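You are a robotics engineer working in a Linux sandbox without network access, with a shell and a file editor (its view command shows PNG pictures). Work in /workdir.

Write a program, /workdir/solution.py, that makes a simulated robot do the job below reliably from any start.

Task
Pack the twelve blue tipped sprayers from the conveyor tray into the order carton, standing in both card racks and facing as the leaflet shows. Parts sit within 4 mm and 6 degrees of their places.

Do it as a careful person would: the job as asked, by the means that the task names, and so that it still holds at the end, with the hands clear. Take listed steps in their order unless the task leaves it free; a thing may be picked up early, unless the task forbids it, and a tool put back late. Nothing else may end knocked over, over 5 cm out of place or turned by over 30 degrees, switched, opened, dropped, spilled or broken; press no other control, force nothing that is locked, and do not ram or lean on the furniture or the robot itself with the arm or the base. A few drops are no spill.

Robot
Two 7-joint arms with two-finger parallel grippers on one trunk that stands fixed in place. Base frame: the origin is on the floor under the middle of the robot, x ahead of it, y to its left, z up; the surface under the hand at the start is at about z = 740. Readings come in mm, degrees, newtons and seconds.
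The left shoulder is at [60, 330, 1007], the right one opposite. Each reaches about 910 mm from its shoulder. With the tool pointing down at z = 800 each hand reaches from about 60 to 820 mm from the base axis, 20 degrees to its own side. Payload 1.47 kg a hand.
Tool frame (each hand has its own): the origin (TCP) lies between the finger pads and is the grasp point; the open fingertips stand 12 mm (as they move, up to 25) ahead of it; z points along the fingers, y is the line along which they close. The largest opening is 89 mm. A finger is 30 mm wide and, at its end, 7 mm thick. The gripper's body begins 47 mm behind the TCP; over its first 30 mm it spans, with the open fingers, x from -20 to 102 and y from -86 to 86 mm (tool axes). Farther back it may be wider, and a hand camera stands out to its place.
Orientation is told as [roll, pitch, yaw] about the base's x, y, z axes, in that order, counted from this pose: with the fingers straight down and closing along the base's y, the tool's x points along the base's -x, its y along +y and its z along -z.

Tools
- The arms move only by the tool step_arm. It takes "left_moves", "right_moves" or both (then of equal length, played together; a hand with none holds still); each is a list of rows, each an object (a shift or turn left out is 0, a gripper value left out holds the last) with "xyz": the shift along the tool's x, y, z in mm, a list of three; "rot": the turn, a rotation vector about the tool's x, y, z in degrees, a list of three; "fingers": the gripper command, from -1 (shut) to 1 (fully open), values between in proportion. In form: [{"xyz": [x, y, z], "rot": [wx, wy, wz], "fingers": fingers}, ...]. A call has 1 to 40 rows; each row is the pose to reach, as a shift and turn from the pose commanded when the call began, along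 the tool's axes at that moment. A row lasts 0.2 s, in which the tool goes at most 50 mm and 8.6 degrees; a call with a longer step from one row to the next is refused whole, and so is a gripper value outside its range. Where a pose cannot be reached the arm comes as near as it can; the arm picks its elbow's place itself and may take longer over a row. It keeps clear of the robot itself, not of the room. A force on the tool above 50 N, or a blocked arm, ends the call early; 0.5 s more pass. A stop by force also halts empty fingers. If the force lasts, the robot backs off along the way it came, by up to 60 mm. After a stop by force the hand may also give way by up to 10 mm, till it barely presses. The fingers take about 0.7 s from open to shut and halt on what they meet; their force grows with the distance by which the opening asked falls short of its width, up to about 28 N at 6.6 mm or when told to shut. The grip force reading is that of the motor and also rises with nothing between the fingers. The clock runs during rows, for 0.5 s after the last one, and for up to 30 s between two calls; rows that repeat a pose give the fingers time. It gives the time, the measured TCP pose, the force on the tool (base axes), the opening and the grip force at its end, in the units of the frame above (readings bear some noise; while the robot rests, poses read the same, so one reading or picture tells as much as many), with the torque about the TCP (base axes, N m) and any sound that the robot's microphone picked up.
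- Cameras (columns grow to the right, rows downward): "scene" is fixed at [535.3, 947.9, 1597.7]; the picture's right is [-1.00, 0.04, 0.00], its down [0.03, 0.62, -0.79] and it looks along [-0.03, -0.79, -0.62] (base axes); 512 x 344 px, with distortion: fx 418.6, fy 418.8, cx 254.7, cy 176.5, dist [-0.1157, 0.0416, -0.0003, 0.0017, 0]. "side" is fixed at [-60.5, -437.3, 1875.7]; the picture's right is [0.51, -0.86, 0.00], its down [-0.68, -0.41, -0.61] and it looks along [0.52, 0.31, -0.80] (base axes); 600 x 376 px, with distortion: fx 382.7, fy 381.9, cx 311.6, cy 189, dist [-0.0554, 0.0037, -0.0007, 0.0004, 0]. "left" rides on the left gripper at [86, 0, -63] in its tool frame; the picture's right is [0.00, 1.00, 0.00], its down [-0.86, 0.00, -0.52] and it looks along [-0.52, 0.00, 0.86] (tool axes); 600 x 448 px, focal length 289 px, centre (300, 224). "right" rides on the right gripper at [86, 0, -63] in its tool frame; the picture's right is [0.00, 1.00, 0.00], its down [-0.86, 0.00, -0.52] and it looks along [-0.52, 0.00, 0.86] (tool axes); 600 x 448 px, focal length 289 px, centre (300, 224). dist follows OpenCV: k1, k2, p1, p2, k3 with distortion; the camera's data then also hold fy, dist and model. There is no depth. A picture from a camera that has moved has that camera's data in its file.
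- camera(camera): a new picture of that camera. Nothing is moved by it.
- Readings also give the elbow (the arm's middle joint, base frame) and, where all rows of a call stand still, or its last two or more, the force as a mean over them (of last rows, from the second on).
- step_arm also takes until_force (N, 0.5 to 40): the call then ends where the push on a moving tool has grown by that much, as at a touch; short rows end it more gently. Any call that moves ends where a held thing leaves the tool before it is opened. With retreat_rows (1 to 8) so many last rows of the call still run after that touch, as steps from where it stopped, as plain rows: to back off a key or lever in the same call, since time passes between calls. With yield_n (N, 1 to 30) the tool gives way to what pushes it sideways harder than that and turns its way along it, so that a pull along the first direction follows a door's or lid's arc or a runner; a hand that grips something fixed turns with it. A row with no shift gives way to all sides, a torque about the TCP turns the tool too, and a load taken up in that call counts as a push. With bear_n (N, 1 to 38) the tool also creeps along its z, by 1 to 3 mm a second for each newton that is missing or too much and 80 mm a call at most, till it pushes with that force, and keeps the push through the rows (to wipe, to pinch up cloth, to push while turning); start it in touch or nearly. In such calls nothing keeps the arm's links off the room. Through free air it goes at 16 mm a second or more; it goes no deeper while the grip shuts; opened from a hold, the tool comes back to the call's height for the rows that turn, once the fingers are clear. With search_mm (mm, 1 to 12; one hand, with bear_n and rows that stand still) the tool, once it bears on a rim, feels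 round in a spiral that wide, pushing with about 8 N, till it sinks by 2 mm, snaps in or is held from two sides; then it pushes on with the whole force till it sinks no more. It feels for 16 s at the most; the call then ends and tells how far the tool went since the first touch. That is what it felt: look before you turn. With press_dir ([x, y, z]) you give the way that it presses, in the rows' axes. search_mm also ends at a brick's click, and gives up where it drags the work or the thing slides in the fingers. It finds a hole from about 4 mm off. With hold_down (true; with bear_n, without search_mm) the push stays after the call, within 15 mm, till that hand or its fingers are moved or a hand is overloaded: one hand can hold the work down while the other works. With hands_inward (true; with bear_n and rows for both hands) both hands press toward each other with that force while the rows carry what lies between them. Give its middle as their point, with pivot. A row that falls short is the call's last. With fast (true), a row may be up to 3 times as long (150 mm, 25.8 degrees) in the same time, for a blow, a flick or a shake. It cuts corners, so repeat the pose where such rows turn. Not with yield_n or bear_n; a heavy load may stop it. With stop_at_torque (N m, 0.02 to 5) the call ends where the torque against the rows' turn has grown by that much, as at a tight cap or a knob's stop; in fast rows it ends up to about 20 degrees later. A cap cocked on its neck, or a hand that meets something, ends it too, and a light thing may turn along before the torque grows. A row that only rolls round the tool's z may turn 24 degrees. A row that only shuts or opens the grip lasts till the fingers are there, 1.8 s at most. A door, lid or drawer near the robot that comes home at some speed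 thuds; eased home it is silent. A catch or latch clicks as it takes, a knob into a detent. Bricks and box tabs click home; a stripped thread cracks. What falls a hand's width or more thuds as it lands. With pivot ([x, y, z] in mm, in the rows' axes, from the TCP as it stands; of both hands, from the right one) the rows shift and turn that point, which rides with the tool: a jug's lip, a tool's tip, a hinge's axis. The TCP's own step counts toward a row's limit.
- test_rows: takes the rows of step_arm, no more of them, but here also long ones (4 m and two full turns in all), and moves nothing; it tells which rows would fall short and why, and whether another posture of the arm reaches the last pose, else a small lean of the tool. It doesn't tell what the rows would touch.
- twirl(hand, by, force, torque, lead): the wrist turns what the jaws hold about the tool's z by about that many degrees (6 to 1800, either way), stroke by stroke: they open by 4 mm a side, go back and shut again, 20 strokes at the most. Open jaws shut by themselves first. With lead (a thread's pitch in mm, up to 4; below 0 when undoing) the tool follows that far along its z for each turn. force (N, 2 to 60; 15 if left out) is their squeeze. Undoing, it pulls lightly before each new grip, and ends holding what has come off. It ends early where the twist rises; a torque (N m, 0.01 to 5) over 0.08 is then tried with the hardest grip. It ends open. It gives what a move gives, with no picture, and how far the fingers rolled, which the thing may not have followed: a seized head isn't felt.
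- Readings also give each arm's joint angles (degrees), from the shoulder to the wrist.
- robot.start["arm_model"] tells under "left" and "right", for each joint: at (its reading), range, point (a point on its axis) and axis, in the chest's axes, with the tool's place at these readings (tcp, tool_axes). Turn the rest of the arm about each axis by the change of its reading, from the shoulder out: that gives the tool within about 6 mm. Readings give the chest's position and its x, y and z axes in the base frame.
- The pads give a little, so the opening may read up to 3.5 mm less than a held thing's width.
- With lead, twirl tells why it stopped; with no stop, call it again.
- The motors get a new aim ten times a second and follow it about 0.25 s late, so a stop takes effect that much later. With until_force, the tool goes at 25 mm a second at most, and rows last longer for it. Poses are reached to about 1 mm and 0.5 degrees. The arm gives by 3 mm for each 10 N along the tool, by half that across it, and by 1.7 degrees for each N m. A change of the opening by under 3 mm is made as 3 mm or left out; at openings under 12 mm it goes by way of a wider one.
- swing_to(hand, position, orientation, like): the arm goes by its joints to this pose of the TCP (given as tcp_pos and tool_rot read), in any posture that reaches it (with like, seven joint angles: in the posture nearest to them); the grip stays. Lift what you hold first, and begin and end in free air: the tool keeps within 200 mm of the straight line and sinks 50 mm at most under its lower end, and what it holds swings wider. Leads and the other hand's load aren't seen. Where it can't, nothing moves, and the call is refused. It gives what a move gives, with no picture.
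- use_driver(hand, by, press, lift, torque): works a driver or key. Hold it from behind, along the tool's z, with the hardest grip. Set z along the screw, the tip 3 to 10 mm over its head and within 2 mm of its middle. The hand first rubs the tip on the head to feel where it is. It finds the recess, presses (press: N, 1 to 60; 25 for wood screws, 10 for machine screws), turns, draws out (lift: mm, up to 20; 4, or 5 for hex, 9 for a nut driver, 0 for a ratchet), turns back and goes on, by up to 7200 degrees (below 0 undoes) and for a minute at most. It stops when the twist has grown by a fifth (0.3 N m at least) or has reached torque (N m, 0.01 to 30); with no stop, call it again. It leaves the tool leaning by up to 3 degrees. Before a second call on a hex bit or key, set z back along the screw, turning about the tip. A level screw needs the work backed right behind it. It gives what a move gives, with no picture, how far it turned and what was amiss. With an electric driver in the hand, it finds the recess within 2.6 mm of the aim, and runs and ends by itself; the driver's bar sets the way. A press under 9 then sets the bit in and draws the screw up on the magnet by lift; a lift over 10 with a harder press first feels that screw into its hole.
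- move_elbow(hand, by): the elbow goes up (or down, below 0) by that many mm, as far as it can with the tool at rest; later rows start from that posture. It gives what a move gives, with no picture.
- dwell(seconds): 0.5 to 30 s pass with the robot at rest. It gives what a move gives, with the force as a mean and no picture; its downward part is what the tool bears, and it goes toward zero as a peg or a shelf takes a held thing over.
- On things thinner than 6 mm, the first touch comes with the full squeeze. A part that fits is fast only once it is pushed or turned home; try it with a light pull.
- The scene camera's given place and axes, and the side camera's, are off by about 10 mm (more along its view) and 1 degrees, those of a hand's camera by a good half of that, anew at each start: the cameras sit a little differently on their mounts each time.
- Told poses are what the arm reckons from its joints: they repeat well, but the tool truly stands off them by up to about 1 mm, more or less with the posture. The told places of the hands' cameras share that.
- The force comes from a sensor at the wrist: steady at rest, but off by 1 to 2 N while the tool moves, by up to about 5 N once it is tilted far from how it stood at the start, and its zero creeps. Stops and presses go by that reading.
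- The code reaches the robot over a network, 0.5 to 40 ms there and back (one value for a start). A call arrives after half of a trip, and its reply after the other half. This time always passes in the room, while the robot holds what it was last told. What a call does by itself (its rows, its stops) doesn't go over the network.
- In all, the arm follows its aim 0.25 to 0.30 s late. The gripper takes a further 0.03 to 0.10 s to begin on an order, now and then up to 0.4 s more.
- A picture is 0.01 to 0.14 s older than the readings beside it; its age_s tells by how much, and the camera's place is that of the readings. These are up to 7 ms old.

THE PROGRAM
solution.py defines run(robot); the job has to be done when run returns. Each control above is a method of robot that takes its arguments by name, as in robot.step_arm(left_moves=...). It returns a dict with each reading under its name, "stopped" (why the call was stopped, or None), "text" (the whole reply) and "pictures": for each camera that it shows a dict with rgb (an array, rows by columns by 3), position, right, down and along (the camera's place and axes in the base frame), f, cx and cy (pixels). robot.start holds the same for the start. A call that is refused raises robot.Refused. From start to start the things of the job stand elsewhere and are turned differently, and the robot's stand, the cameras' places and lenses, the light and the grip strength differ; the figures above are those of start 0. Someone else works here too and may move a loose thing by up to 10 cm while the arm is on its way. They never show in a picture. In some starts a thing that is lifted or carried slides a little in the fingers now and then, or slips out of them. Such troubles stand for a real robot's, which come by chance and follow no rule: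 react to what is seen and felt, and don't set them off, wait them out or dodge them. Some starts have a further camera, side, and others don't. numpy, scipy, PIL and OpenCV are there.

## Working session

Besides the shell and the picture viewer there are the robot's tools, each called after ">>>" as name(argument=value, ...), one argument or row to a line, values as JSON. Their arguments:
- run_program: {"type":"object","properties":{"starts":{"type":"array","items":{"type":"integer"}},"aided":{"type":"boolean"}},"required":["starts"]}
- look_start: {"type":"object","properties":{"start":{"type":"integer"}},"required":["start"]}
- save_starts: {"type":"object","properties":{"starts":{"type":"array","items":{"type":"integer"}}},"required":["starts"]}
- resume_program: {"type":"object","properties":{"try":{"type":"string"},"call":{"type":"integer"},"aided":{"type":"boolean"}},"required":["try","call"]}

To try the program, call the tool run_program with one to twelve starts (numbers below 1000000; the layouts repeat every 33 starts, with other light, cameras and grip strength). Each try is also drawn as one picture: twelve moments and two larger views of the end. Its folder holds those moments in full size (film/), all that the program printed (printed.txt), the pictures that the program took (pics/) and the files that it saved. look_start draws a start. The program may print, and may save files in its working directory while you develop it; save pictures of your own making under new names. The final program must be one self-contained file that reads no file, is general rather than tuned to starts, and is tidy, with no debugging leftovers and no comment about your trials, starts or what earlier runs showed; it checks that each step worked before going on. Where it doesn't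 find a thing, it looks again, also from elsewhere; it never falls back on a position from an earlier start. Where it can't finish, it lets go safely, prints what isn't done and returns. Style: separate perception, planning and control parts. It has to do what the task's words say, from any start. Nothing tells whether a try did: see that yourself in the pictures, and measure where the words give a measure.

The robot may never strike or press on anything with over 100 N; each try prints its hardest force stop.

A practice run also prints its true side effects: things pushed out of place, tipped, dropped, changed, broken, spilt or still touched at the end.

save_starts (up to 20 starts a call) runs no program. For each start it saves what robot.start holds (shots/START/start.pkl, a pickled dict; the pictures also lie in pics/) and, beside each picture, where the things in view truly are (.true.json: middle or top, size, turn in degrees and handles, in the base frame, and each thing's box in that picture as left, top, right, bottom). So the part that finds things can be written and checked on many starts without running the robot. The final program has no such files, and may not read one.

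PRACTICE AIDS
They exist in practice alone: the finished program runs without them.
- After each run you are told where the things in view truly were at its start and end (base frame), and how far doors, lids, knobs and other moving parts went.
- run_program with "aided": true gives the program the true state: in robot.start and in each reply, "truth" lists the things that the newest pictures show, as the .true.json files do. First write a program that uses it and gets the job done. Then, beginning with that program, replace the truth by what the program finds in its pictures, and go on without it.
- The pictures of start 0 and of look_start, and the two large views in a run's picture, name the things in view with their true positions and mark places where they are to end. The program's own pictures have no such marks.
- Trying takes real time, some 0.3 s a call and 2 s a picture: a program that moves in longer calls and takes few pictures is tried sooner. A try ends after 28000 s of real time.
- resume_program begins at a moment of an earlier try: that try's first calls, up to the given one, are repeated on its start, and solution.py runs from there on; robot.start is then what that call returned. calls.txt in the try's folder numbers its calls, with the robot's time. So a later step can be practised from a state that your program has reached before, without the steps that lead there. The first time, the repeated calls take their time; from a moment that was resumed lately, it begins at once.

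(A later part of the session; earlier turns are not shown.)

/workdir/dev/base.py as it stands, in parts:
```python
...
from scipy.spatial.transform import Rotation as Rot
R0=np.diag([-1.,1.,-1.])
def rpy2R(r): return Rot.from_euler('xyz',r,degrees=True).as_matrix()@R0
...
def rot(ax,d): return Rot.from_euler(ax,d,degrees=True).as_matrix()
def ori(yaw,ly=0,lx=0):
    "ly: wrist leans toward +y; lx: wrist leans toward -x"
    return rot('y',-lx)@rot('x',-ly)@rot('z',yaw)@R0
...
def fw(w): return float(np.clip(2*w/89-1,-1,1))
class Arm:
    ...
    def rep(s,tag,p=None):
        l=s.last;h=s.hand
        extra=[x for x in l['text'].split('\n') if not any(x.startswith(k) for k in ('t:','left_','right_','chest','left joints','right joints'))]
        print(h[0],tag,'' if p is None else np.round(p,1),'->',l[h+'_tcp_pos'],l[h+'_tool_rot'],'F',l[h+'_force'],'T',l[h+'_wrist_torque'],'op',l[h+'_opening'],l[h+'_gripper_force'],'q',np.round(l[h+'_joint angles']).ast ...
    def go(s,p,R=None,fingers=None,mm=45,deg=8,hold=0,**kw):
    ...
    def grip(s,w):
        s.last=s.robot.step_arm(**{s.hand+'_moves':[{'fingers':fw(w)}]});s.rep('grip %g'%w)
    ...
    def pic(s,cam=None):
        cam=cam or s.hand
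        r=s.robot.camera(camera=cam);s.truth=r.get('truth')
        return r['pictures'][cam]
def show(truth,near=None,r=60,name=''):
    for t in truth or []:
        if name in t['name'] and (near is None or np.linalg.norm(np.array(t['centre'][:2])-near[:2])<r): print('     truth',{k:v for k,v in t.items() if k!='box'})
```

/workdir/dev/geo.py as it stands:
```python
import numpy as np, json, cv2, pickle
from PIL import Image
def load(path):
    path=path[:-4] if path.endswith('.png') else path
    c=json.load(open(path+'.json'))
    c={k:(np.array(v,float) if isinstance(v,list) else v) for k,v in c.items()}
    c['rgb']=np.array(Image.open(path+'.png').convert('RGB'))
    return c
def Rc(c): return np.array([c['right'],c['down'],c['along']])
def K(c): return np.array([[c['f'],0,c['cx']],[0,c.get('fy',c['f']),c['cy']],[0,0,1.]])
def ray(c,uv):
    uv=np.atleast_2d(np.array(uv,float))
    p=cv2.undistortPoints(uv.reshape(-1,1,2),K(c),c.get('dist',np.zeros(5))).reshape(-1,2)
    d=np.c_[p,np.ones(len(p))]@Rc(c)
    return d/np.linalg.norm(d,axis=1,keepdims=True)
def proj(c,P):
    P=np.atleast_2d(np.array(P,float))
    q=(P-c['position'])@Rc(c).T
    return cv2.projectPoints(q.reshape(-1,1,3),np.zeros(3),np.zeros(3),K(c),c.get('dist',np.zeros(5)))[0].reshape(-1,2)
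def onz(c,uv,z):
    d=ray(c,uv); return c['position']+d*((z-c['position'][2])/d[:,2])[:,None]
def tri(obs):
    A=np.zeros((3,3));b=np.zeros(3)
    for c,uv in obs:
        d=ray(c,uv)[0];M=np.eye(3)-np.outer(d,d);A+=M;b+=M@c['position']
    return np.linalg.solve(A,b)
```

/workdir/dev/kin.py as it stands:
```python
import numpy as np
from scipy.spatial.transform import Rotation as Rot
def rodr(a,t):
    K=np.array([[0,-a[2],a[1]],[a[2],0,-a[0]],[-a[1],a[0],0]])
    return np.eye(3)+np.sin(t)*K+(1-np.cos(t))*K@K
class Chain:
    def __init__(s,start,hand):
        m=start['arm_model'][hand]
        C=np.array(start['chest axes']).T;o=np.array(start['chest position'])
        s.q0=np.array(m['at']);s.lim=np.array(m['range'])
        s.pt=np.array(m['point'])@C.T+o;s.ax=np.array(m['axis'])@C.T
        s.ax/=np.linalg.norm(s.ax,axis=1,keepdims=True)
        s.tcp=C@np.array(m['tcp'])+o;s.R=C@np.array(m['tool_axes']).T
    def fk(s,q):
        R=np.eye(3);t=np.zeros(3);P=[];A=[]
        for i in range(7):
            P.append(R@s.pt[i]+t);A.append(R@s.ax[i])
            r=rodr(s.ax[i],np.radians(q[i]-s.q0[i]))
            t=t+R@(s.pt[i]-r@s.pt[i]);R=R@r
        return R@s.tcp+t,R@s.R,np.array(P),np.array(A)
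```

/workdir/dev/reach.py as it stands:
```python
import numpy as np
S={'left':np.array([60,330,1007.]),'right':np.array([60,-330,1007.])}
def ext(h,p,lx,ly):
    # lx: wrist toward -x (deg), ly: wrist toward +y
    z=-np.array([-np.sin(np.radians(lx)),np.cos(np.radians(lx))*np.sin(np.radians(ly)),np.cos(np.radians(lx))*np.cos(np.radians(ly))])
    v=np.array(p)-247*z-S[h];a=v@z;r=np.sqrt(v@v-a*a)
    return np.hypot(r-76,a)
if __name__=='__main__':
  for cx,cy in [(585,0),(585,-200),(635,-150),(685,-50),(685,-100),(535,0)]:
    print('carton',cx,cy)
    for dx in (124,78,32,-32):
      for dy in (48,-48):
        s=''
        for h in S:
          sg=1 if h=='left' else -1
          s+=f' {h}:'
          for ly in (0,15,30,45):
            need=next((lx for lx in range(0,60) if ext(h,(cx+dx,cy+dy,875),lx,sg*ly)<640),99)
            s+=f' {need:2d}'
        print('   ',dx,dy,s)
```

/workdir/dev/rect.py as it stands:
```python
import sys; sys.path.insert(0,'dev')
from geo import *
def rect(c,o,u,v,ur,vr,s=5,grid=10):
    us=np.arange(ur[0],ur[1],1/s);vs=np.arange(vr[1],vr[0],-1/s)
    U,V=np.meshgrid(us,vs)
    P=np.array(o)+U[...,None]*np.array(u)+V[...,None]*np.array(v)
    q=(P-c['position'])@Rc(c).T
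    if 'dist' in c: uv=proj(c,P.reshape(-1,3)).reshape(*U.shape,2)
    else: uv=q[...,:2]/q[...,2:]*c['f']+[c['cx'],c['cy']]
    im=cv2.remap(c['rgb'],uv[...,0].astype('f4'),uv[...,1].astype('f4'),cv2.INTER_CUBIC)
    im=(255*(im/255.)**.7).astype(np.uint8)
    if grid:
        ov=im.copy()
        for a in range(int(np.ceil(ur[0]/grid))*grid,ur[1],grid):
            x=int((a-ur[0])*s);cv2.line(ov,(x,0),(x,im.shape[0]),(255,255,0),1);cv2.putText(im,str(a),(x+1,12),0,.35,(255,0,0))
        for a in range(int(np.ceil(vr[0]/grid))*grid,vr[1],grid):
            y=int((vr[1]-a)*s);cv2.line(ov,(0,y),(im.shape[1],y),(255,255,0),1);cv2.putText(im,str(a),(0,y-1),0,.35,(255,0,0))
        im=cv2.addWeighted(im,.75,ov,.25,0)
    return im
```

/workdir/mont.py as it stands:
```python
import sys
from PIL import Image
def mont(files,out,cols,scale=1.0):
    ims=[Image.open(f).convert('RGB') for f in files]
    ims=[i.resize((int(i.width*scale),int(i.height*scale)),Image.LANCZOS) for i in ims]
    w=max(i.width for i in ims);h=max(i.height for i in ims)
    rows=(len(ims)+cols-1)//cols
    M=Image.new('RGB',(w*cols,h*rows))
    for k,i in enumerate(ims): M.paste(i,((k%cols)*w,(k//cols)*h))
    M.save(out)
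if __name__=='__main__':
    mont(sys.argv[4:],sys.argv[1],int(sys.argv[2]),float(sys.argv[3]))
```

View /tmp/m1.png

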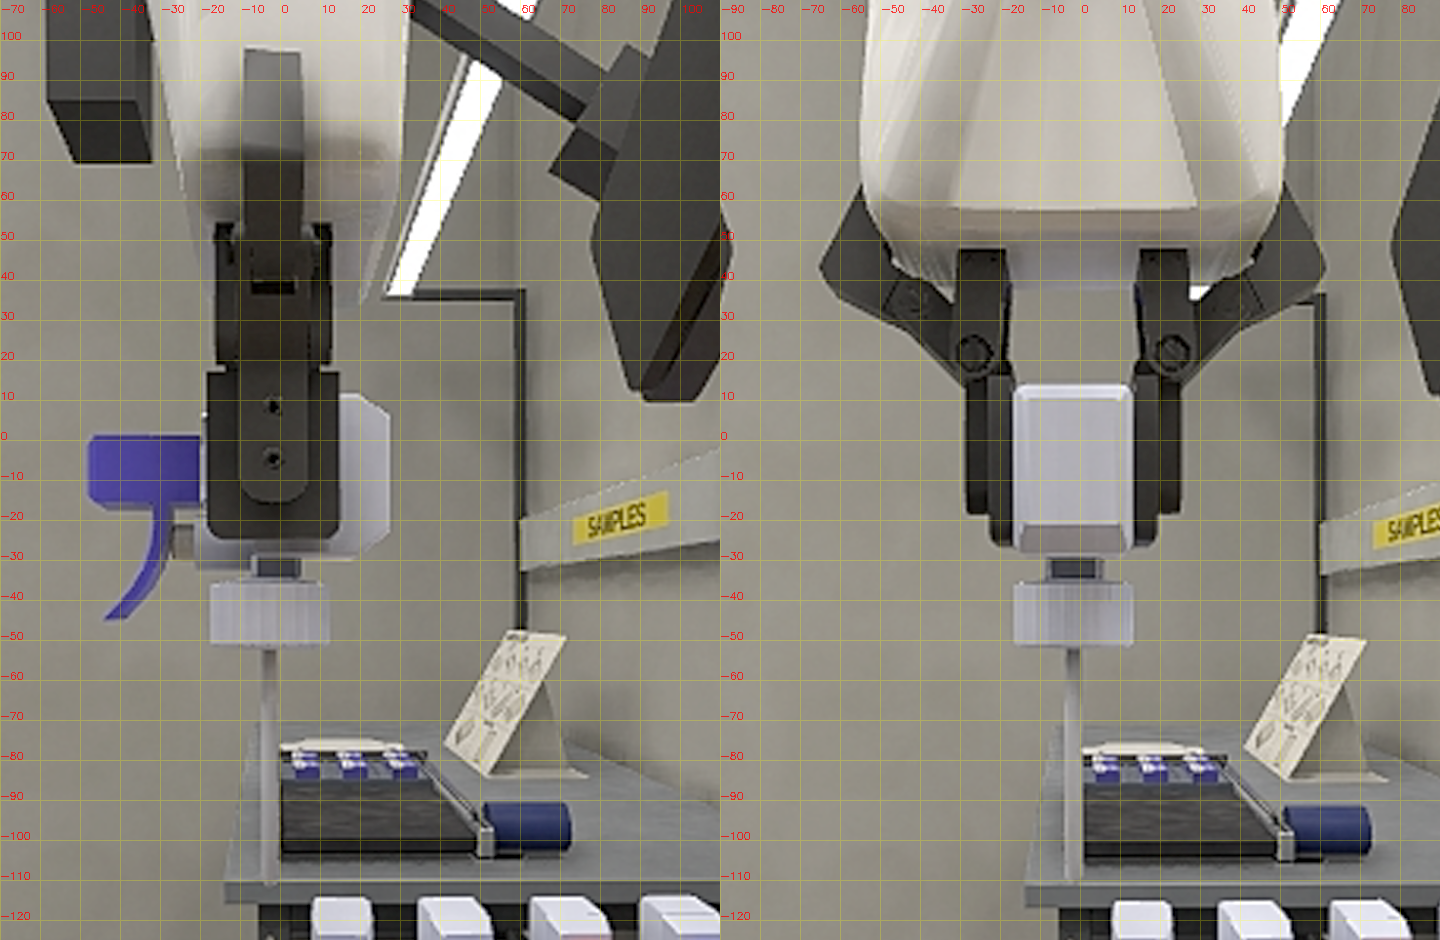

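```bash
cd /workdir
cat dev/base.py > solution.py; cat >> solution.py <<'E'
def run(robot):
    l=Arm(robot,'left');r=Arm(robot,'right')
    cx,cy=685,-50
    r.go([450,-250,1100],ori(-60))
    for k,(x,y,yaw) in enumerate([(698,-289,-1),(716,-444,-6)]):
        G=lambda a:rot('z',a)@ori(-90,-12)
        r.go([x-60,y,1000],G(yaw),fingers=fw(40));r.pic()
        r.go([x,y,920],G(yaw));r.pic()
        r.go([x,y,866],G(yaw),mm=20);r.grip(0);r.pic()
        r.go([x,y,900],mm=15)
        r.go([x-40,y,1040],mm=30,hold=2);r.pic();show(r.truth,r.p,60,'rack')
        r.go([cx-30,cy-40,1040],G(0))
        r.go([cx,cy-40,1030],G(0));r.pic();show(r.truth,r.p,60,'rack')
        r.go([cx,cy-40,990],mm=10,until_force=4)
        if k==0:
            r.go([cx,cy-40,885],mm=10,until_force=4)
            r.go([cx,cy+60,885],mm=10,until_force=3)
            r.go(r.p+[0,-2,0])
        else:
            r.go([cx,cy-60,990],mm=3,until_force=3)
            r.go(r.p+[0,2,0])
        r.pic();show(r.truth,r.p,60,'rack')
        r.go([r.cp[0],r.cp[1],860],mm=10,until_force=4)
        r.grip(30);r.pic();show(r.truth,r.p,60,'rack')
        r.go(r.p+[0,-10,60]);r.go([600,-100,1020]);r.pic();show(r.truth,None,60,'rack')
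    r.go([600,-50,1060],ori(-20,0,-10));r.pic()
    r.go([450,-350,1100],ori(-90))
E
```

```text
(no output)
```

>>> run_program(
  starts=[14],
  aided=true,
)

```text
start 14: the program ran to its end; ended at 66 s after 51 calls; force stops 0; side effects: none; picture: runs/004_start14/film.png
truly, at the start (base frame, mm): card rack middle [698.0, -289.0, 809.0], turned -91.0 degrees; blue tipped short sprayer middle [564.0, 339.0, 850.0], turned -94.0 degrees; blue tipped short sprayer middle [620.0, 339.0, 850.0], turned -87.0 degrees; blue tipped short sprayer middle [730.0, 339.0, 850.0], turned -91.0 degrees; blue tipped short sprayer middle [785.0, 339.0, 850.0], turned -93.0 degrees; blue tipped short sprayer middle [620.0, 252.0, 850.0], turned -88.0 degrees; blue tipped short sprayer middle [675.0, 252.0, 850.0], turned -90.0 degrees; card rack middle [716.0, -444.0, 809.0], turned -96.0 degrees; blue tipped short sprayer middle [730.0, 252.0, 850.0], turned -92.0 degrees; blue tipped short sprayer middle [784.0, 252.0, 850.0], turned -94.0 degrees; blue tipped short sprayer middle [565.0, 165.0, 850.0], turned -87.0 degrees; blue tipped short sprayer middle [620.0, 165.0, 850.0], turned -89.0 degrees; blue tipped short sprayer middle [675.0, 165.0, 850.0], turned -91.0 degrees; blue tipped short sprayer middle [786.0, 165.0, 850.0], turned -86.0 degrees; order carton near flap middle [512.0, -50.0, 837.0], turned to 172.0 degrees (shut -90.0, open 172.0); order carton right flap middle [685.0, -160.0, 842.0], turned to 172.0 degrees (shut -90.0, open 172.0)
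truly, at the end (base frame, mm): card rack middle [685.0, -2.0, 815.0], turned -90.0 degrees; blue tipped short sprayer middle [564.0, 339.0, 850.0], turned -94.0 degrees; blue tipped short sprayer middle [620.0, 339.0, 850.0], turned -87.0 degrees; blue tipped short sprayer middle [730.0, 339.0, 850.0], turned -91.0 degrees; blue tipped short sprayer middle [785.0, 339.0, 850.0], turned -93.0 degrees; blue tipped short sprayer middle [620.0, 252.0, 850.0], turned -88.0 degrees; blue tipped short sprayer middle [675.0, 252.0, 850.0], turned -90.0 degrees; card rack middle [685.0, -101.0, 815.0], turned -90.0 degrees; blue tipped short sprayer middle [730.0, 252.0, 850.0], turned -92.0 degrees; blue tipped short sprayer middle [784.0, 252.0, 850.0], turned -94.0 degrees; blue tipped short sprayer middle [565.0, 165.0, 850.0], turned -87.0 degrees; blue tipped short sprayer middle [620.0, 165.0, 850.0], turned -89.0 degrees; blue tipped short sprayer middle [675.0, 165.0, 850.0], turned -91.0 degrees; blue tipped short sprayer middle [786.0, 165.0, 850.0], turned -86.0 degrees; order carton right flap middle [685.0, -161.0, 842.0], turned to 172.0 degrees (shut -90.0, open 172.0); order carton near flap middle [513.0, -51.0, 837.0], turned to 172.0 degrees (shut -90.0, open 172.0)
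truly, parts that move: order carton near flap turns from -90 (shut) to 172 (open) degrees: 172 at the start, 172 to 172 on the way, 172 at the end; order carton right flap turns from -90 (shut) to 172 (open) degrees: 172 at the start, 172 to 172 on the way, 172 at the end; order carton left flap turns from -90 (shut) to 172 (open) degrees: 172 at the start, 172 to 172 on the way, 172 at the end
3, -0.01] op 3.9 24.9 q [23, 39, -12, 60, 20, 79, -80] stopped in row 7 (right hand): the force on the tool changed by as much as was asked; the commanded pose now lies on the row's line, as far along as the tool got t 50.2 ["stopped in row 7 (right hand): the force on the tool changed by as much as was asked; the commanded pose now lies on the row's line, as far along as the tool got"]
r go [685.3 -99.6 990.4] -> [684.9, -100.7, 990.0] [-0.3, 12.2, -90.1] F [0.3, -0.3, -0.7] T [0.07, 0.05, 0.01] op 3.9 25.5 q [23, 39, -12, 60, 20, 80, -79] None t 50.9 []
     truth {'name': 'card rack', 'centre': [685.0, -101.0, 932.0], 'size': [94.0, 316.0, 138.0], 'yaw': -90.0, 'tilt': 0, 'foot_top_z': [863.0, 1002.0]}
r go [685.3 -99.6 860. ] -> [685.5, -100.3, 872.7] [0.0, 12.1, -90.0] F [-0.2, -0.8, 0.3] T [0.1, 0.02, 0.0] op 3.9 25.6 q [23, 42, -10, 74, 21, 62, -83] stopped in row 14 (right hand): the force on the tool changed by as much as was asked; the commanded pose now lies on the row's line, as far along as the tool got t 56.6 ["stopped in row 14 (right hand): the force on the tool changed by as much as was asked; the commanded pose now lies on the row's line, as far along as the tool got"]
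r grip 30  -> [685.1, -101.1, 872.8] [0.0, 12.1, -90.0] F [-0.1, -0.2, -0.3] T [0.05, 0.0, 0.0] op 29.9 0.2 q [23, 42, -10, 75, 21, 62, -83] None t 57.6 []
     truth {'name': 'card rack', 'centre': [685.0, -101.0, 815.0], 'size': [94.0, 316.0, 138.0], 'yaw': -90.0, 'tilt': 0, 'foot_top_z': [746.0, 884.0]}
r go [ 685.1 -111.1  932.8] -> [684.7, -111.2, 933.0] [0.1, 12.1, -90.0] F [-0.4, -0.3, -0.3] T [0.07, -0.04, -0.02] op 29.9 0.1 q [22, 38, -10, 70, 19, 70, -82] None t 58.6 []
r go [ 600 -100 1020] -> [600.3, -100.0, 1018.9] [0.0, 12.1, -90.0] F [0.2, -0.2, -0.7] T [0.06, 0.03, 0.01] op 29.9 0.0 q [27, 19, -10, 86, 15, 72, -77] None t 60.5 []
     truth {'name': 'card rack', 'centre': [685.0, -2.0, 815.0], 'size': [94.0, 316.0, 138.0], 'yaw': -90.0, 'tilt': 0, 'foot_top_z': [746.0, 884.0]}
     truth {'name': 'card rack', 'centre': [685.0, -101.0, 815.0], 'size': [94.0, 316.0, 138.0], 'yaw': -90.0, 'tilt': 0, 'foot_top_z': [746.0, 884.0]}
r go [ 600  -50 1060] -> [600.4, -50.0, 1058.8] [-3.4, 9.3, -20.0] F [-0.3, 0.0, 0.2] T [0.01, -0.02, -0.01] op 29.9 0.1 q [25, 50, 2, 25, 3, 113, -133] None t 62.9 []
r go [ 450 -350 1100] -> [450.1, -350.3, 1099.3] [-0.2, 0.0, -89.9] F [0.2, -0.4, -0.3] T [0.06, 0.04, 0.0] op 29.9 0.1 q [11, -17, -12, 112, -3, 85, -90] None t 65.6 []
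```

```bash
cd /workdir; cut -c1-330 runs/004_start14/printed.txt | sed 's/T \[[^]]*\]//; s/right hand out of reach, approached as far as the arm can//'
```

```text
r go [ 450 -250 1100] -> [450.1, -250.6, 1100.5] [0.1, 0.2, -60.2] F [-0.1, 0.2, -0.2]  op 88.9 0.2 q [21, -15, -8, 111, -2, 84, -106] None t 2.2 []
r go [ 638 -289 1000] -> [638.4, -289.0, 1000.9] [-0.2, 11.8, -91.0] F [0.1, -0.1, 0.6]  op 40.3 0.1 q [11, 21, -15, 85, 18, 76, -96] None t 3.8 []
r go [ 698 -289  920] -> [697.9, -289.8, 919.8] [-0.2, 11.9, -91.0] F [0.1, -0.5, -0.2]  op 40.3 0.0 q [8, 37, -13, 75, 20, 71, -98] None t 5.1 []
r go [ 698 -289  866] -> [698.3, -289.5, 866.7] [0.0, 11.8, -91.0] F [-0.2, -0.4, 0.5]  op 40.3 0.0 q [10, 39, -14, 79, 23, 64, -100] None t 6.2 []
r grip 0  -> [698.1, -289.0, 865.8] [0.0, 11.8, -91.0] F [-0.1, -0.1, 0.1]  op 3.9 25.4 q [10, 39, -14, 79, 23, 64, -100] None t 7.4 []
r go [ 698 -289  900] -> [698.2, -289.5, 900.2] [-0.1, 11.8, -91.0] F [-0.1, -0.3, -0.5]  op 3.9 25.6 q [9, 38, -14, 77, 22, 68, -99] None t 8.6 []
r go [ 658 -289 1040] -> [657.6, -288.8, 1039.8] [-0.1, 12.0, -91.0] F [-0.1, -0.5, -1.0]  op 3.9 25.6 q [9, 26, -14, 72, 18, 84, -95] None t 10.5 []
     truth {'name': 'card rack', 'centre': [657.0, -289.0, 983.0], 'size': [94.0, 316.0, 138.0], 'yaw': -91.0, 'tilt': 0, 'foot_top_z': [914.0, 1052.0]}
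r go [ 655  -90 1040] -> [655.4, -90.9, 1040.3] [-0.1, 12.0, -90.1] F [0.2, -0.9, -0.5]  op 3.9 26.0 q [24, 33, -10, 62, 17, 83, -76] None t 12.1 []
r go [ 685  -90 1030] -> [684.5, -89.9, 1029.8] [0.0, 12.1, -90.0] F [0.1, -0.4, -1.5]  op 3.9 25.6 q [21, 42, -9, 49, 18, 87, -76] None t 13.0 []
     truth {'name': 'card rack', 'centre': [684.0, -90.0, 973.0], 'size': [94.0, 316.0, 138.0], 'yaw': -90.0, 'tilt': 0, 'foot_top_z': [903.0, 1042.0]}
r go [685 -90 990] -> [685.2, -89.8, 990.2] [0.1, 12.1, -90.0] F [0.1, -0.3, -0.6]  op 3.9 25.4 q [22, 40, -9, 59, 18, 79, -78] None t 15.2 []
r go [685 -90 885] -> [684.7, -89.8, 885.0] [0.0, 12.1, -90.0] F [-0.3, -0.3, -0.7]  op 3.9 26.2 q [23, 42, -8, 73, 19, 64, -81] None t 19.9 []
r go [685  10 885] -> [685.6, 1.1, 885.5] [0.1, 11.9, -90.0] F [0.6, -1.6, -1.0]  op 3.9 26.1 q [29, 51, -8, 57, 18, 68, -72] stopped in row 10 (right hand): the force on the tool changed by as much as was asked; the commanded pose now lies on the row's line, as far along as the tool got t 24.5 ["stopped in r
r go [685.6  -0.9 885.5] -> [684.8, -0.7, 885.0] [0.0, 12.1, -90.0] F [0.0, -0.3, -0.7]  op 3.9 25.2 q [29, 50, -8, 58, 18, 68, -72] None t 25.4 []
     truth {'name': 'card rack', 'centre': [685.0, 0.0, 828.0], 'size': [94.0, 316.0, 138.0], 'yaw': -90.0, 'tilt': 0, 'foot_top_z': [759.0, 897.0]}
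r go [685.6  -0.9 860. ] -> [685.3, -0.7, 872.0] [0.1, 12.0, -90.0] F [-0.1, -0.5, 0.1]  op 3.9 25.7 q [29, 51, -8, 59, 18, 66, -73] stopped in row 3 (right hand): the force on the tool changed by as much as was asked; the commanded pose now lies on the row's line, as far along as the tool got t 26.9 ["stop
r grip 30  -> [685.3, -0.7, 871.9] [0.1, 12.0, -90.0] F [-0.4, -0.5, -0.1]  op 29.9 0.0 q [29, 51, -8, 59, 18, 66, -73] None t 27.9 []
     truth {'name': 'card rack', 'centre': [685.0, 0.0, 815.0], 'size': [94.0, 316.0, 138.0], 'yaw': -90.0, 'tilt': 0, 'foot_top_z': [746.0, 884.0]}
r go [685.3 -10.7 931.9] -> [684.7, -10.5, 932.0] [0.1, 12.0, -90.0] F [-0.1, -0.4, 0.2]  op 29.9 0.0 q [27, 48, -7, 54, 17, 74, -72] None t 28.9 []
r go [ 600 -100 1020] -> [600.3, -99.1, 1019.1] [0.1, 12.0, -90.0] F [0.0, -0.3, 0.1]  op 29.9 0.1 q [26, 19, -9, 86, 15, 72, -76] None t 31.0 []
     truth {'name': 'card rack', 'centre': [685.0, 0.0, 815.0], 'size': [94.0, 316.0, 138.0], 'yaw': -90.0, 'tilt': 0, 'foot_top_z': [746.0, 884.0]}
     truth {'name': 'card rack', 'centre': [716.0, -444.0, 809.0], 'size': [94.0, 316.0, 138.0], 'yaw': -96.0, 'tilt': 0, 'foot_top_z': [740.0, 878.0]}
r go [ 656 -444 1000] -> [656.4, -442.1, 999.1] [-0.1, 12.2, -95.7] F [0.0, 0.3, -0.1]  op 40.0 0.1 q [-2, 30, -20, 73, 22, 82, -107] None t 33.2 []
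r go [ 716 -444  920] -> [715.9, -444.2, 920.3] [0.0, 12.1, -95.9] F [-0.2, -0.1, -0.3]  op 40.0 0.1 q [-5, 46, -17, 59, 24, 80, -106] None t 35.2 []
r go [ 716 -444  866] -> [715.9, -444.4, 866.9] [0.0, 12.1, -95.8] F [0.1, -0.5, 0.1]  op 40.0 0.1 q [-4, 48, -16, 65, 25, 72, -108] None t 36.4 []
r grip 0  -> [716.0, -444.0, 866.6] [0.0, 12.1, -95.9] F [0.7, -0.8, 1.7]  op 3.9 25.4 q [-4, 48, -16, 65, 25, 72, -108] None t 38.3 []
r go [ 716 -444  900] -> [715.8, -444.0, 898.8] [-0.1, 12.1, -95.9] F [-0.2, 0.0, -0.9]  op 3.9 25.9 q [-4, 47, -18, 62, 26, 77, -107] None t 39.5 []
r go [ 676 -444 1040] -> [675.5, -444.0, 1039.8] [-0.1, 12.1, -95.9] F [0.0, -0.1, -0.7]  op 3.9 25.6 q [-5, 36, -18, 56, 22, 92, -104] None t 41.4 []
     truth {'name': 'card rack', 'centre': [675.0, -444.0, 982.0], 'size': [94.0, 316.0, 138.0], 'yaw': -96.0, 'tilt': 0, 'foot_top_z': [913.0, 1051.0]}
r go [ 655  -90 1040] -> [655.7, -91.2, 1039.8] [0.0, 12.1, -89.9] F [0.2, -0.3, -0.8]  op 3.9 25.5 q [24, 33, -10, 62, 17, 83, -76] None t 44.4 []
r go [ 685  -90 1030] -> [685.4, -91.7, 1028.4] [-0.2, 12.0, -90.0] F [0.0, -0.2, -1.5]  op 3.9 25.9 q [21, 42, -9, 48, 18, 87, -76] None t 45.4 []
     truth {'name': 'card rack', 'centre': [685.0, -92.0, 971.0], 'size': [94.0, 316.0, 138.0], 'yaw': -90.0, 'tilt': 0, 'foot_top_z': [901.0, 1040.0]}
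r go [685 -90 990] -> [684.9, -90.1, 990.0] [0.0, 12.0, -89.9] F [0.2, -0.7, -0.6]  op 3.9 25.8 q [24, 40, -12, 58, 20, 80, -78] None t 48.3 []
r go [ 685 -110  990] -> [685.3, -101.6, 990.4] [-0.1, 12.5, -90.0] F [-0.2, 0.9, -0.8]  op 3.9 24.9 q [23, 39, -12, 60, 20, 79, -80] stopped in row 7 (right hand): the force on the tool changed by as much as was asked; the commanded pose now lies on the row's line, as far along as the tool got t 50.2 ["sto
r go [685.3 -99.6 990.4] -> [684.9, -100.7, 990.0] [-0.3, 12.2, -90.1] F [0.3, -0.3, -0.7]  op 3.9 25.5 q [23, 39, -12, 60, 20, 80, -79] None t 50.9 []
     truth {'name': 'card rack', 'centre': [685.0, -101.0, 932.0], 'size': [94.0, 316.0, 138.0], 'yaw': -90.0, 'tilt': 0, 'foot_top_z': [863.0, 1002.0]}
r go [685.3 -99.6 860. ] -> [685.5, -100.3, 872.7] [0.0, 12.1, -90.0] F [-0.2, -0.8, 0.3]  op 3.9 25.6 q [23, 42, -10, 74, 21, 62, -83] stopped in row 14 (right hand): the force on the tool changed by as much as was asked; the commanded pose now lies on the row's line, as far along as the tool got t 56.6 ["stop
r grip 30  -> [685.1, -101.1, 872.8] [0.0, 12.1, -90.0] F [-0.1, -0.2, -0.3]  op 29.9 0.2 q [23, 42, -10, 75, 21, 62, -83] None t 57.6 []
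     truth {'name': 'card rack', 'centre': [685.0, -101.0, 815.0], 'size': [94.0, 316.0, 138.0], 'yaw': -90.0, 'tilt': 0, 'foot_top_z': [746.0, 884.0]}
r go [ 685.1 -111.1  932.8] -> [684.7, -111.2, 933.0] [0.1, 12.1, -90.0] F [-0.4, -0.3, -0.3]  op 29.9 0.1 q [22, 38, -10, 70, 19, 70, -82] None t 58.6 []
r go [ 600 -100 1020] -> [600.3, -100.0, 1018.9] [0.0, 12.1, -90.0] F [0.2, -0.2, -0.7]  op 29.9 0.0 q [27, 19, -10, 86, 15, 72, -77] None t 60.5 []
     truth {'name': 'card rack', 'centre': [685.0, -2.0, 815.0], 'size': [94.0, 316.0, 138.0], 'yaw': -90.0, 'tilt': 0, 'foot_top_z': [746.0, 884.0]}
     truth {'name': 'card rack', 'centre': [685.0, -101.0, 815.0], 'size': [94.0, 316.0, 138.0], 'yaw': -90.0, 'tilt': 0, 'foot_top_z': [746.0, 884.0]}
r go [ 600  -50 1060] -> [600.4, -50.0, 1058.8] [-3.4, 9.3, -20.0] F [-0.3, 0.0, 0.2]  op 29.9 0.1 q [25, 50, 2, 25, 3, 113, -133] None t 62.9 []
r go [ 450 -350 1100] -> [450.1, -350.3, 1099.3] [-0.2, 0.0, -89.9] F [0.2, -0.4, -0.3]  op 29.9 0.1 q [11, -17, -12, 112, -3, 85, -90] None t 65.6 []
```

```bash
cd /workdir; python3 - <<'E'
import re
s=open('dev/base.py').read()
a=s.index("        extra=[x for x");b=s.index("    def go(")
s=s[:a]+'''        extra=[x[:110] for x in l['text'].split('\\n') if not any(x.startswith(k) for k in ('t:','left_','right_','chest','left joints','right joints'))]
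        log(h[0],tag,'' if p is None else np.round(p,1),'->',l[h+'_tcp_pos'],'F',l[h+'_force'],'op',l[h+'_opening'],'q',np.round(l[h+'_joint angles']).astype(int).tolist(),*extra)
'''+s[b:]
s=s.replace("print('     truth',{k:v for k,v in t.items() if k!='box'})","log('     truth',t['name'][:9],t['centre'],'yaw',t.get('yaw'),'tilt',t.get('tilt'),t.get('foot_top_z'))")
s=s.replace("R0=np.diag","def log(*a):\n    with open('log.txt','a') as f: print(*a,file=f)\nR0=np.diag",1)
open('dev/base.py','w').write(s)
E
cat dev/base.py > solution.py; cat >> solution.py <<'E'
def run(robot):
    l=Arm(robot,'left');r=Arm(robot,'right')
    l.go([450,400,1080],ori(-90),fingers=fw(42))
    relay=np.array([561,-2,825.])
    for (x,y),(hx,hy),lx in [((565,173),(809,-2),20),((620,173),(809,-101),25),((675,173),(763,-2),15),((620,260),(763,-101),10)]:
        l.go([x,y,980],ori(-90),fingers=fw(42))
        l.go([x,y,908],mm=20);l.grip(0)
        l.go([x,y,980],mm=20);l.go([x-40,y,1045])
        l.go([561,100,1045],ori(-180));l.go([561,-2,1020],ori(-270))
        l.go(relay+[0,0,130]);l.go(relay+[0,0,55],mm=10,until_force=3)
        l.grip(35);l.go(relay+[0,0,150]);l.pic();show(l.truth,relay,30,'spray')
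        l.go([480,200,1080],ori(-180));l.go([450,400,1080],ori(-90))
        G=ori(-90,-30)
        r.go(relay+[0,-30,150],G,fingers=fw(38));r.go(relay+[0,0,100]);r.go(relay+[0,0,58],mm=15);r.grip(0)
        r.go(relay+[0,0,130],mm=20);r.go(relay+[0,0,200]);r.pic();show(r.truth,relay,30,'spray')
        T=rot('y',-lx);H=np.array([hx,hy,822.])
        r.go([690,hy,1025],T@G)
        r.go(H+T@[0,0,135],hold=1);r.pic();show(r.truth,r.p,60,'spray')
        r.go(H+T@[0,0,55],mm=10,until_force=2);r.pic();show(r.truth,H,30,'spray')
        r.grip(36);r.pic();show(r.truth,H,30,'spray')
        r.go(r.cp+[60*np.sin(np.radians(lx))-3,0,0],mm=5);r.pic();show(r.truth,H,30,'spray')
        r.go(r.cp+[-5,-12,35],mm=10);r.go(r.cp+[-60,-20,70]);r.pic();show(r.truth,H,30,'spray')
        r.go([450,-350,1100],ori(-90))
E
```

```text
(no output)
```

>>> resume_program(
  try="004_start14",
  call=51,
  aided=true,
)

```text
start 14: the program ran to its end; ended at 255 s after 137 calls; force stops 0; side effects: none; picture: runs/005_start14/film.png
truly, at the start (base frame, mm): card rack middle [698.0, -289.0, 809.0], turned -91.0 degrees; blue tipped short sprayer middle [564.0, 339.0, 850.0], turned -94.0 degrees; blue tipped short sprayer middle [620.0, 339.0, 850.0], turned -87.0 degrees; blue tipped short sprayer middle [730.0, 339.0, 850.0], turned -91.0 degrees; blue tipped short sprayer middle [785.0, 339.0, 850.0], turned -93.0 degrees; blue tipped short sprayer middle [620.0, 252.0, 850.0], turned -88.0 degrees; blue tipped short sprayer middle [675.0, 252.0, 850.0], turned -90.0 degrees; card rack middle [716.0, -444.0, 809.0], turned -96.0 degrees; blue tipped short sprayer middle [730.0, 252.0, 850.0], turned -92.0 degrees; blue tipped short sprayer middle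 [784.0, 252.0, 850.0], turned -94.0 degrees; blue tipped short sprayer middle [565.0, 165.0, 850.0], turned -87.0 degrees; blue tipped short sprayer middle [620.0, 165.0, 850.0], turned -89.0 degrees; blue tipped short sprayer middle [675.0, 165.0, 850.0], turned -91.0 degrees; blue tipped short sprayer middle [786.0, 165.0, 850.0], turned -86.0 degrees; order carton near flap middle [512.0, -50.0, 837.0], turned to 172.0 degrees (shut -90.0, open 172.0); order carton right flap middle [685.0, -160.0, 842.0], turned to 172.0 degrees (shut -90.0, open 172.0)
truly, at the end (base frame, mm): card rack middle [683.0, -1.0, 815.0], turned -90.0 degrees; blue tipped short sprayer middle [564.0, 339.0, 850.0], turned -94.0 degrees; blue tipped short sprayer middle [620.0, 339.0, 850.0], turned -87.0 degrees; blue tipped short sprayer middle [730.0, 339.0, 850.0], turned -91.0 degrees; blue tipped short sprayer middle [785.0, 339.0, 850.0], turned -93.0 degrees; blue tipped short sprayer middle [615.0, 6.0, 836.0], turned 46.0 degrees; blue tipped short sprayer middle [675.0, 252.0, 850.0], turned -90.0 degrees; card rack middle [685.0, -100.0, 815.0], turned -90.0 degrees; blue tipped short sprayer middle [730.0, 252.0, 850.0], turned -92.0 degrees; blue tipped short sprayer middle [784.0, 252.0, 850.0], turned -94.0 degrees; blue tipped short sprayer middle [559.0, -44.0, 844.0], turned 85.0 degrees; blue tipped short sprayer middle [607.0, -44.0, 834.0], turned 33.0 degrees; blue tipped short sprayer middle [766.0, 1.0, 820.0], turned 93.0 degrees; blue tipped short sprayer middle [786.0, 165.0, 850.0], turned -86.0 degrees; green tipped short sprayer middle [566.0, 252.0, 850.0], turned -86.0 degrees; red tipped short sprayer middle [675.0, 339.0, 850.0], turned -89.0 degrees
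truly, parts that move: order carton near flap turns from -90 (shut) to 172 (open) degrees: 172 at the start, 172 to 172.1 on the way, 172.1 at the end; order carton right flap turns from -90 (shut) to 172 (open) degrees: 172 at the start, 172 to 172.1 on the way, 172.1 at the end; order carton left flap turns from -90 (shut) to 172 (open) degrees: 172 at the start, 172 to 172.1 on the way, 172.1 at the end; order carton far flap turns from -90 (shut) to 172 (open) degrees: 172 at the start, 172 to 172.1 on the way, 172.1 at the end
```

```bash
cd /workdir; ls runs/005*; grep -v '^l go' runs/005*/log.txt | cut -c1-200
```

```text
calls.txt
film
film.png
log.txt
pics
printed.txt
solution.py
l grip 0  -> [564.9, 173.7, 908.7] F [0.4, -0.3, 0.8] op 28.1 q [-2, 15, 21, 109, -6, 57, 112]
l grip 35  -> [561.1, -2.1, 936.4] F [0.1, -0.3, 1.0] op 34.8 q [2, 33, 42, 85, -23, 71, -43]
r go [561. -32. 975.] -> [560.1, -32.3, 976.1] F [-0.3, -0.3, -0.2] op 38.0 q [22, 13, 0, 105, 34, 55, -87]
r go [561.  -2. 925.] -> [560.1, -1.6, 925.0] F [0.0, -0.2, 0.1] op 38.0 q [24, 19, 2, 106, 37, 48, -88]
r go [561.  -2. 883.] -> [559.5, -1.9, 883.1] F [-0.3, -0.4, -0.1] op 38.0 q [23, 22, 3, 108, 39, 43, -92]
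r grip 0  -> [559.4, -1.9, 883.1] F [-0.4, -0.2, -0.3] op 0.0 q [23, 22, 3, 108, 39, 43, -92]
r go [561.  -2. 955.] -> [559.8, -2.0, 955.5] F [-0.2, -0.4, -0.1] op 0.0 q [23, 17, 2, 104, 34, 51, -85]
r go [ 561.   -2. 1025.] -> [559.4, -1.3, 1025.1] F [-0.1, -0.4, 0.0] op 0.0 q [23, 13, 2, 97, 31, 60, -79]
r go [ 690   -2 1025] -> [689.1, -1.2, 1024.1] F [-0.4, -0.7, -0.3] op 0.0 q [24, 27, -1, 83, 30, 45, -90]
r go [762.8  -2.  948.9] -> [761.3, -0.7, 948.5] F [-0.1, -0.3, 0.2] op 0.0 q [20, 46, 0, 65, 31, 45, -92]
r go [790.2  -2.  873.7] -> [788.7, -0.5, 873.5] F [-0.1, 0.0, 0.3] op 0.0 q [19, 58, 2, 56, 31, 42, -95]
r grip 36  -> [788.7, -0.5, 873.2] F [0.2, 0.1, 0.2] op 35.9 q [19, 58, 2, 56, 31, 42, -95]
r go [807.7  -2.  873.7] -> [806.1, -0.7, 873.9] F [-0.1, 0.0, -0.1] op 35.9 q [18, 65, 2, 44, 29, 47, -92]
r go [802.7 -14.  908.7] -> [801.3, -13.4, 909.5] F [0.1, -0.6, 0.2] op 35.9 q [17, 59, 2, 48, 29, 48, -92]
r go [742.7 -34.  978.7] -> [741.5, -32.9, 976.5] F [0.0, -0.2, -0.8] op 35.9 q [19, 37, 0, 74, 32, 45, -95]
r go [ 450 -350 1100] -> [449.8, -349.8, 1101.4] F [0.1, -0.3, -0.3] op 35.9 q [11, -17, -11, 112, -3, 85, -90]
l grip 0  -> [619.8, 173.3, 908.1] F [-0.1, 0.0, 1.1] op 28.1 q [-14, 29, 36, 94, -19, 63, 118]
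l grip 35  -> [560.6, -2.2, 935.8] F [-0.6, -0.4, 0.7] op 34.8 q [-10, 44, 64, 84, -40, 77, -34]
r go [561. -32. 975.] -> [559.8, -31.5, 975.2] F [0.1, 0.0, -0.5] op 38.7 q [22, 14, 0, 104, 34, 56, -86]
r go [561.  -2. 925.] -> [560.4, -1.5, 925.4] F [0.0, 0.0, 0.1] op 38.7 q [23, 19, 2, 105, 36, 48, -87]
r go [561.  -2. 883.] -> [560.4, -2.0, 883.2] F [0.0, 0.0, 0.2] op 38.7 q [23, 22, 4, 107, 39, 43, -91]
r grip 0  -> [559.9, -1.6, 883.0] F [0.0, -0.3, 0.0] op 0.0 q [23, 22, 4, 108, 39, 43, -91]
r go [561.  -2. 955.] -> [560.1, -2.3, 955.1] F [0.2, -0.3, -0.1] op 0.0 q [23, 17, 3, 104, 34, 51, -84]
r go [ 561.   -2. 1025.] -> [559.8, -2.0, 1024.9] F [-0.3, -0.1, -0.7] op 0.0 q [22, 14, 2, 97, 31, 60, -79]
r go [ 690 -101 1025] -> [689.5, -100.3, 1025.0] F [0.2, 0.2, -0.1] op 0.0 q [17, 18, -2, 96, 38, 41, -106]
r go [ 751.9 -101.   944.4] -> [751.2, -100.8, 943.9] F [-0.2, 0.1, -0.2] op 0.0 q [14, 35, 0, 84, 41, 38, -111]
r go [ 785.8 -101.   871.8] -> [785.1, -100.5, 872.1] F [-0.3, -0.3, 0.3] op 0.0 q [12, 47, 2, 75, 42, 34, -114]
r grip 36  -> [785.1, -100.8, 872.0] F [-0.2, -0.3, 0.0] op 35.9 q [12, 47, 2, 75, 42, 34, -114]
r go [ 808.1 -101.   871.8] -> [807.2, -100.1, 871.4] F [-0.2, 0.2, 0.2] op 35.9 q [12, 52, 2, 66, 39, 38, -111]
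r go [ 803.1 -113.   906.8] -> [802.6, -113.0, 906.1] F [-0.2, -0.3, -0.8] op 35.9 q [11, 48, 1, 68, 38, 40, -110]
r go [ 743.1 -133.   976.8] -> [742.2, -132.6, 976.7] F [-0.2, 0.1, -0.1] op 35.9 q [11, 30, -1, 87, 41, 41, -112]
r go [ 450 -350 1100] -> [449.7, -350.0, 1100.3] F [-0.2, -0.3, -0.8] op 35.9 q [9, -17, -10, 112, -3, 84, -90]
l grip 0  -> [675.9, 173.6, 908.5] F [0.2, -0.3, 0.5] op 28.1 q [-130, -50, 122, 75, 41, 77, 83]
l grip 35  -> [561.1, -1.4, 938.7] F [-0.2, -0.6, 0.6] op 34.8 q [-121, -30, 147, 85, 17, 69, -67]
     truth blue tipp [561.0, 10.0, 877.0] yaw 93.0 tilt 9 [809.0, 944.0]
r go [561. -32. 975.] -> [559.8, -31.5, 976.4] F [0.0, -0.2, 0.1] op 38.7 q [20, 13, 2, 104, 33, 55, -86]
r go [561.  -2. 925.] -> [559.8, -1.3, 926.0] F [0.0, -0.2, 0.1] op 38.7 q [22, 19, 4, 106, 36, 48, -87]
r go [561.  -2. 883.] -> [563.2, -0.7, 895.8] F [-1.0, -2.2, 16.4] op 38.7 q [22, 22, 5, 107, 37, 44, -90]
r grip 0  -> [563.3, -0.9, 895.8] F [-0.9, -2.1, 16.1] op 31.2 q [22, 22, 5, 107, 37, 43, -90]
r go [561.  -2. 955.] -> [559.2, -1.4, 955.9] F [-0.2, -0.3, -0.5] op 31.2 q [22, 17, 4, 104, 34, 51, -84]
r go [ 561.   -2. 1025.] -> [559.4, -1.5, 1025.5] F [-0.1, 0.2, -0.3] op 31.2 q [21, 14, 4, 97, 30, 60, -78]
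     truth blue tipp [558.0, 10.0, 1006.0] yaw 94.0 tilt 9 [938.0, 1074.0]
r go [ 690   -2 1025] -> [688.5, -0.5, 1026.0] F [-0.1, 0.1, -0.7] op 31.2 q [21, 29, 1, 78, 29, 52, -86]
r go [728.1  -2.  952.4] -> [726.9, -0.1, 953.5] F [0.1, 0.1, 0.0] op 31.2 q [19, 40, 2, 72, 30, 47, -90]
     truth blue tipp [731.0, 12.0, 934.0] yaw 92.0 tilt 16 [865.0, 1004.0]
r go [748.8  -2.  875.1] -> [742.6, -0.6, 894.0] F [-0.2, -0.4, -0.2] op 30.7 q [18, 47, 4, 69, 30, 43, -93] stopped in row 8 (right hand): the force on the tool changed by as much as was asked; the c
     truth blue tipp [747.0, 11.0, 875.0] yaw 92.0 tilt 16 [806.0, 945.0]
r grip 36  -> [742.7, -0.6, 894.1] F [-0.1, -0.2, -0.3] op 35.6 q [18, 47, 4, 69, 30, 43, -93]
     truth blue tipp [765.0, 1.0, 822.0] yaw 94.0 tilt 16 [752.0, 891.0]
r go [ 7.551e+02 -6.000e-01  8.940e+02] -> [755.2, -0.6, 894.2] F [0.0, -0.2, 0.2] op 35.6 q [18, 50, 4, 64, 30, 45, -92]
     truth blue tipp [766.0, 1.0, 820.0] yaw 93.0 tilt 8 [752.0, 887.0]
r go [750.1 -12.6 929. ] -> [750.1, -12.4, 928.7] F [-0.2, -0.4, -0.8] op 35.6 q [17, 46, 4, 66, 29, 48, -91]
r go [690.1 -32.6 999. ] -> [689.9, -32.3, 996.5] F [-0.2, -0.3, -0.7] op 35.6 q [16, 28, 4, 84, 30, 48, -91]
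     truth blue tipp [766.0, 1.0, 820.0] yaw 93.0 tilt 8 [752.0, 887.0]
r go [ 450 -350 1100] -> [448.1, -348.8, 1100.8] F [0.0, -0.4, -0.1] op 35.6 q [6, -17, -7, 112, -2, 84, -91]
l grip 0  -> [620.8, 257.8, 909.5] F [-0.2, -0.1, 0.5] op 28.3 q [-137, -27, 137, 99, 21, 62, 83]
l grip 35  -> [559.1, -3.3, 937.5] F [0.2, -0.1, 0.1] op 34.8 q [-122, -30, 148, 86, 17, 69, -67]
r go [561. -32. 975.] -> [560.1, -29.4, 975.5] F [-0.4, 0.2, -0.2] op 38.5 q [18, 14, 5, 105, 33, 55, -85]
r go [561.  -2. 925.] -> [559.8, 0.4, 925.9] F [0.1, 0.1, 0.1] op 38.5 q [20, 19, 7, 106, 35, 47, -86]
r go [561.  -2. 883.] -> [560.5, -0.2, 883.9] F [-0.2, -0.4, 0.0] op 38.5 q [19, 22, 8, 108, 37, 42, -90]
r grip 0  -> [560.5, -0.2, 883.9] F [-0.1, -0.3, 0.0] op 0.0 q [19, 22, 8, 108, 37, 42, -90]
r go [561.  -2. 955.] -> [560.0, -0.5, 955.6] F [-0.2, -0.2, -0.1] op 0.0 q [19, 17, 7, 104, 33, 50, -84]
r go [ 561.   -2. 1025.] -> [560.2, -1.2, 1025.8] F [0.2, 0.0, -0.5] op 0.0 q [19, 14, 7, 97, 30, 60, -78]
r go [ 690 -101 1025] -> [689.8, -99.6, 1025.9] F [0.0, -0.5, -0.1] op 0.0 q [9, 27, 4, 79, 30, 61, -92]
r go [ 739.6 -101.   954.9] -> [738.7, -100.2, 955.4] F [-0.3, -0.2, -0.2] op 0.0 q [10, 40, 2, 69, 32, 59, -95]
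r go [ 753.4 -101.   876.2] -> [752.9, -99.5, 877.0] F [0.0, -0.2, 0.0] op 0.0 q [10, 48, 3, 69, 33, 52, -99]
r grip 36  -> [753.0, -99.5, 877.1] F [0.1, -0.2, -0.4] op 35.9 q [10, 48, 3, 69, 33, 52, -99]
r go [ 760.9 -101.   876.2] -> [759.9, -99.7, 876.8] F [-0.2, -0.5, -0.3] op 35.9 q [9, 50, 3, 66, 32, 54, -99]
r go [ 755.9 -113.   911.2] -> [755.4, -111.7, 911.6] F [-0.3, -0.2, -0.1] op 35.9 q [8, 46, 3, 67, 32, 57, -98]
r go [ 695.9 -133.   981.2] -> [694.8, -132.1, 982.0] F [-0.3, -0.3, -0.6] op 35.9 q [7, 28, 3, 84, 32, 57, -99]
r go [ 450 -350 1100] -> [448.5, -348.2, 1099.8] F [0.0, -0.1, -0.9] op 35.9 q [2, -17, -4, 112, -1, 84, -92]
```

```bash
cd /workdir; grep  '^l ' runs/005*/log.txt | cut -c1-150 | head -14; ls runs/005*/pics/*.png | xargs -n1 basename | tr '\n' ' '; python3 mont.py /tmp/m1.png 3 1 $(ls runs/005*/pics/*_left.png | tail -n 4| head -3) $(ls runs/004*/pics/*_right.png | tail -n 3)
```

```text
l go [ 450  400 1080] -> [450.1, 400.0, 1079.6] F [0.1, -0.4, 0.5] op 42.1 q [-17, -16, 6, 115, 1, 81, 79]
l go [565 173 980] -> [564.6, 173.6, 980.8] F [-0.4, -0.5, 0.4] op 42.1 q [-2, 11, 22, 102, -5, 68, 110]
l go [565 173 908] -> [564.9, 173.7, 908.5] F [0.2, -0.4, 0.7] op 42.1 q [-2, 15, 21, 109, -6, 57, 112]
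l grip 0  -> [564.9, 173.7, 908.7] F [0.4, -0.3, 0.8] op 28.1 q [-2, 15, 21, 109, -6, 57, 112]
l go [565 173 980] -> [565.3, 173.2, 980.7] F [-0.1, -0.3, 0.4] op 28.1 q [-2, 12, 21, 101, -4, 68, 110]
l go [ 525  173 1045] -> [525.4, 172.9, 1044.6] F [0.3, -0.3, 0.4] op 28.1 q [-2, 2, 21, 102, -1, 76, 109]
l go [ 561  100 1045] -> [561.4, 100.0, 1044.7] F [-0.1, 0.2, 0.5] op 28.1 q [1, 16, 28, 86, -8, 80, 30]
l go [ 561   -2 1020] -> [561.6, -2.0, 1020.2] F [0.2, -0.3, 0.6] op 28.1 q [4, 32, 44, 73, -21, 83, -45]
l go [561.  -2. 955.] -> [561.4, -1.3, 954.6] F [-0.2, -0.2, 0.5] op 28.1 q [2, 33, 42, 83, -22, 73, -44]
l go [561.  -2. 880.] -> [561.1, -2.1, 936.5] F [0.0, -0.5, 0.9] op 28.1 q [2, 33, 42, 85, -23, 71, -43] stopped in row 3 (left hand): the force on th
l grip 35  -> [561.1, -2.1, 936.4] F [0.1, -0.3, 1.0] op 34.8 q [2, 33, 42, 85, -23, 71, -43]
l go [561.  -2. 975.] -> [561.2, -2.2, 975.8] F [-0.1, -0.3, 0.6] op 34.8 q [3, 32, 42, 80, -21, 76, -44]
l go [ 480  200 1080] -> [479.3, 200.2, 1079.5] F [-0.2, 0.1, 0.6] op 34.8 q [-15, -9, 29, 107, 4, 81, 14]
l go [ 450  400 1080] -> [449.0, 400.2, 1079.8] F [-0.1, -0.6, 0.5] op 34.8 q [-36, -18, 21, 115, 7, 81, 74]
079_left.png 090_right.png 094_right.png 096_right.png 099_right.png 101_right.png 104_right.png 120_left.png 131_right.png 134_right.png 136_right.png 138_right.png 141_right.png 144_right.png 159_left.png 169_right.png 173_right.png 175_right.png 177_right.png 179_right.png 182_right.png 197_left.png 207_right.png 210_right.png 213_right.png 215_right.png 217_right.png 220_right.png 
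```

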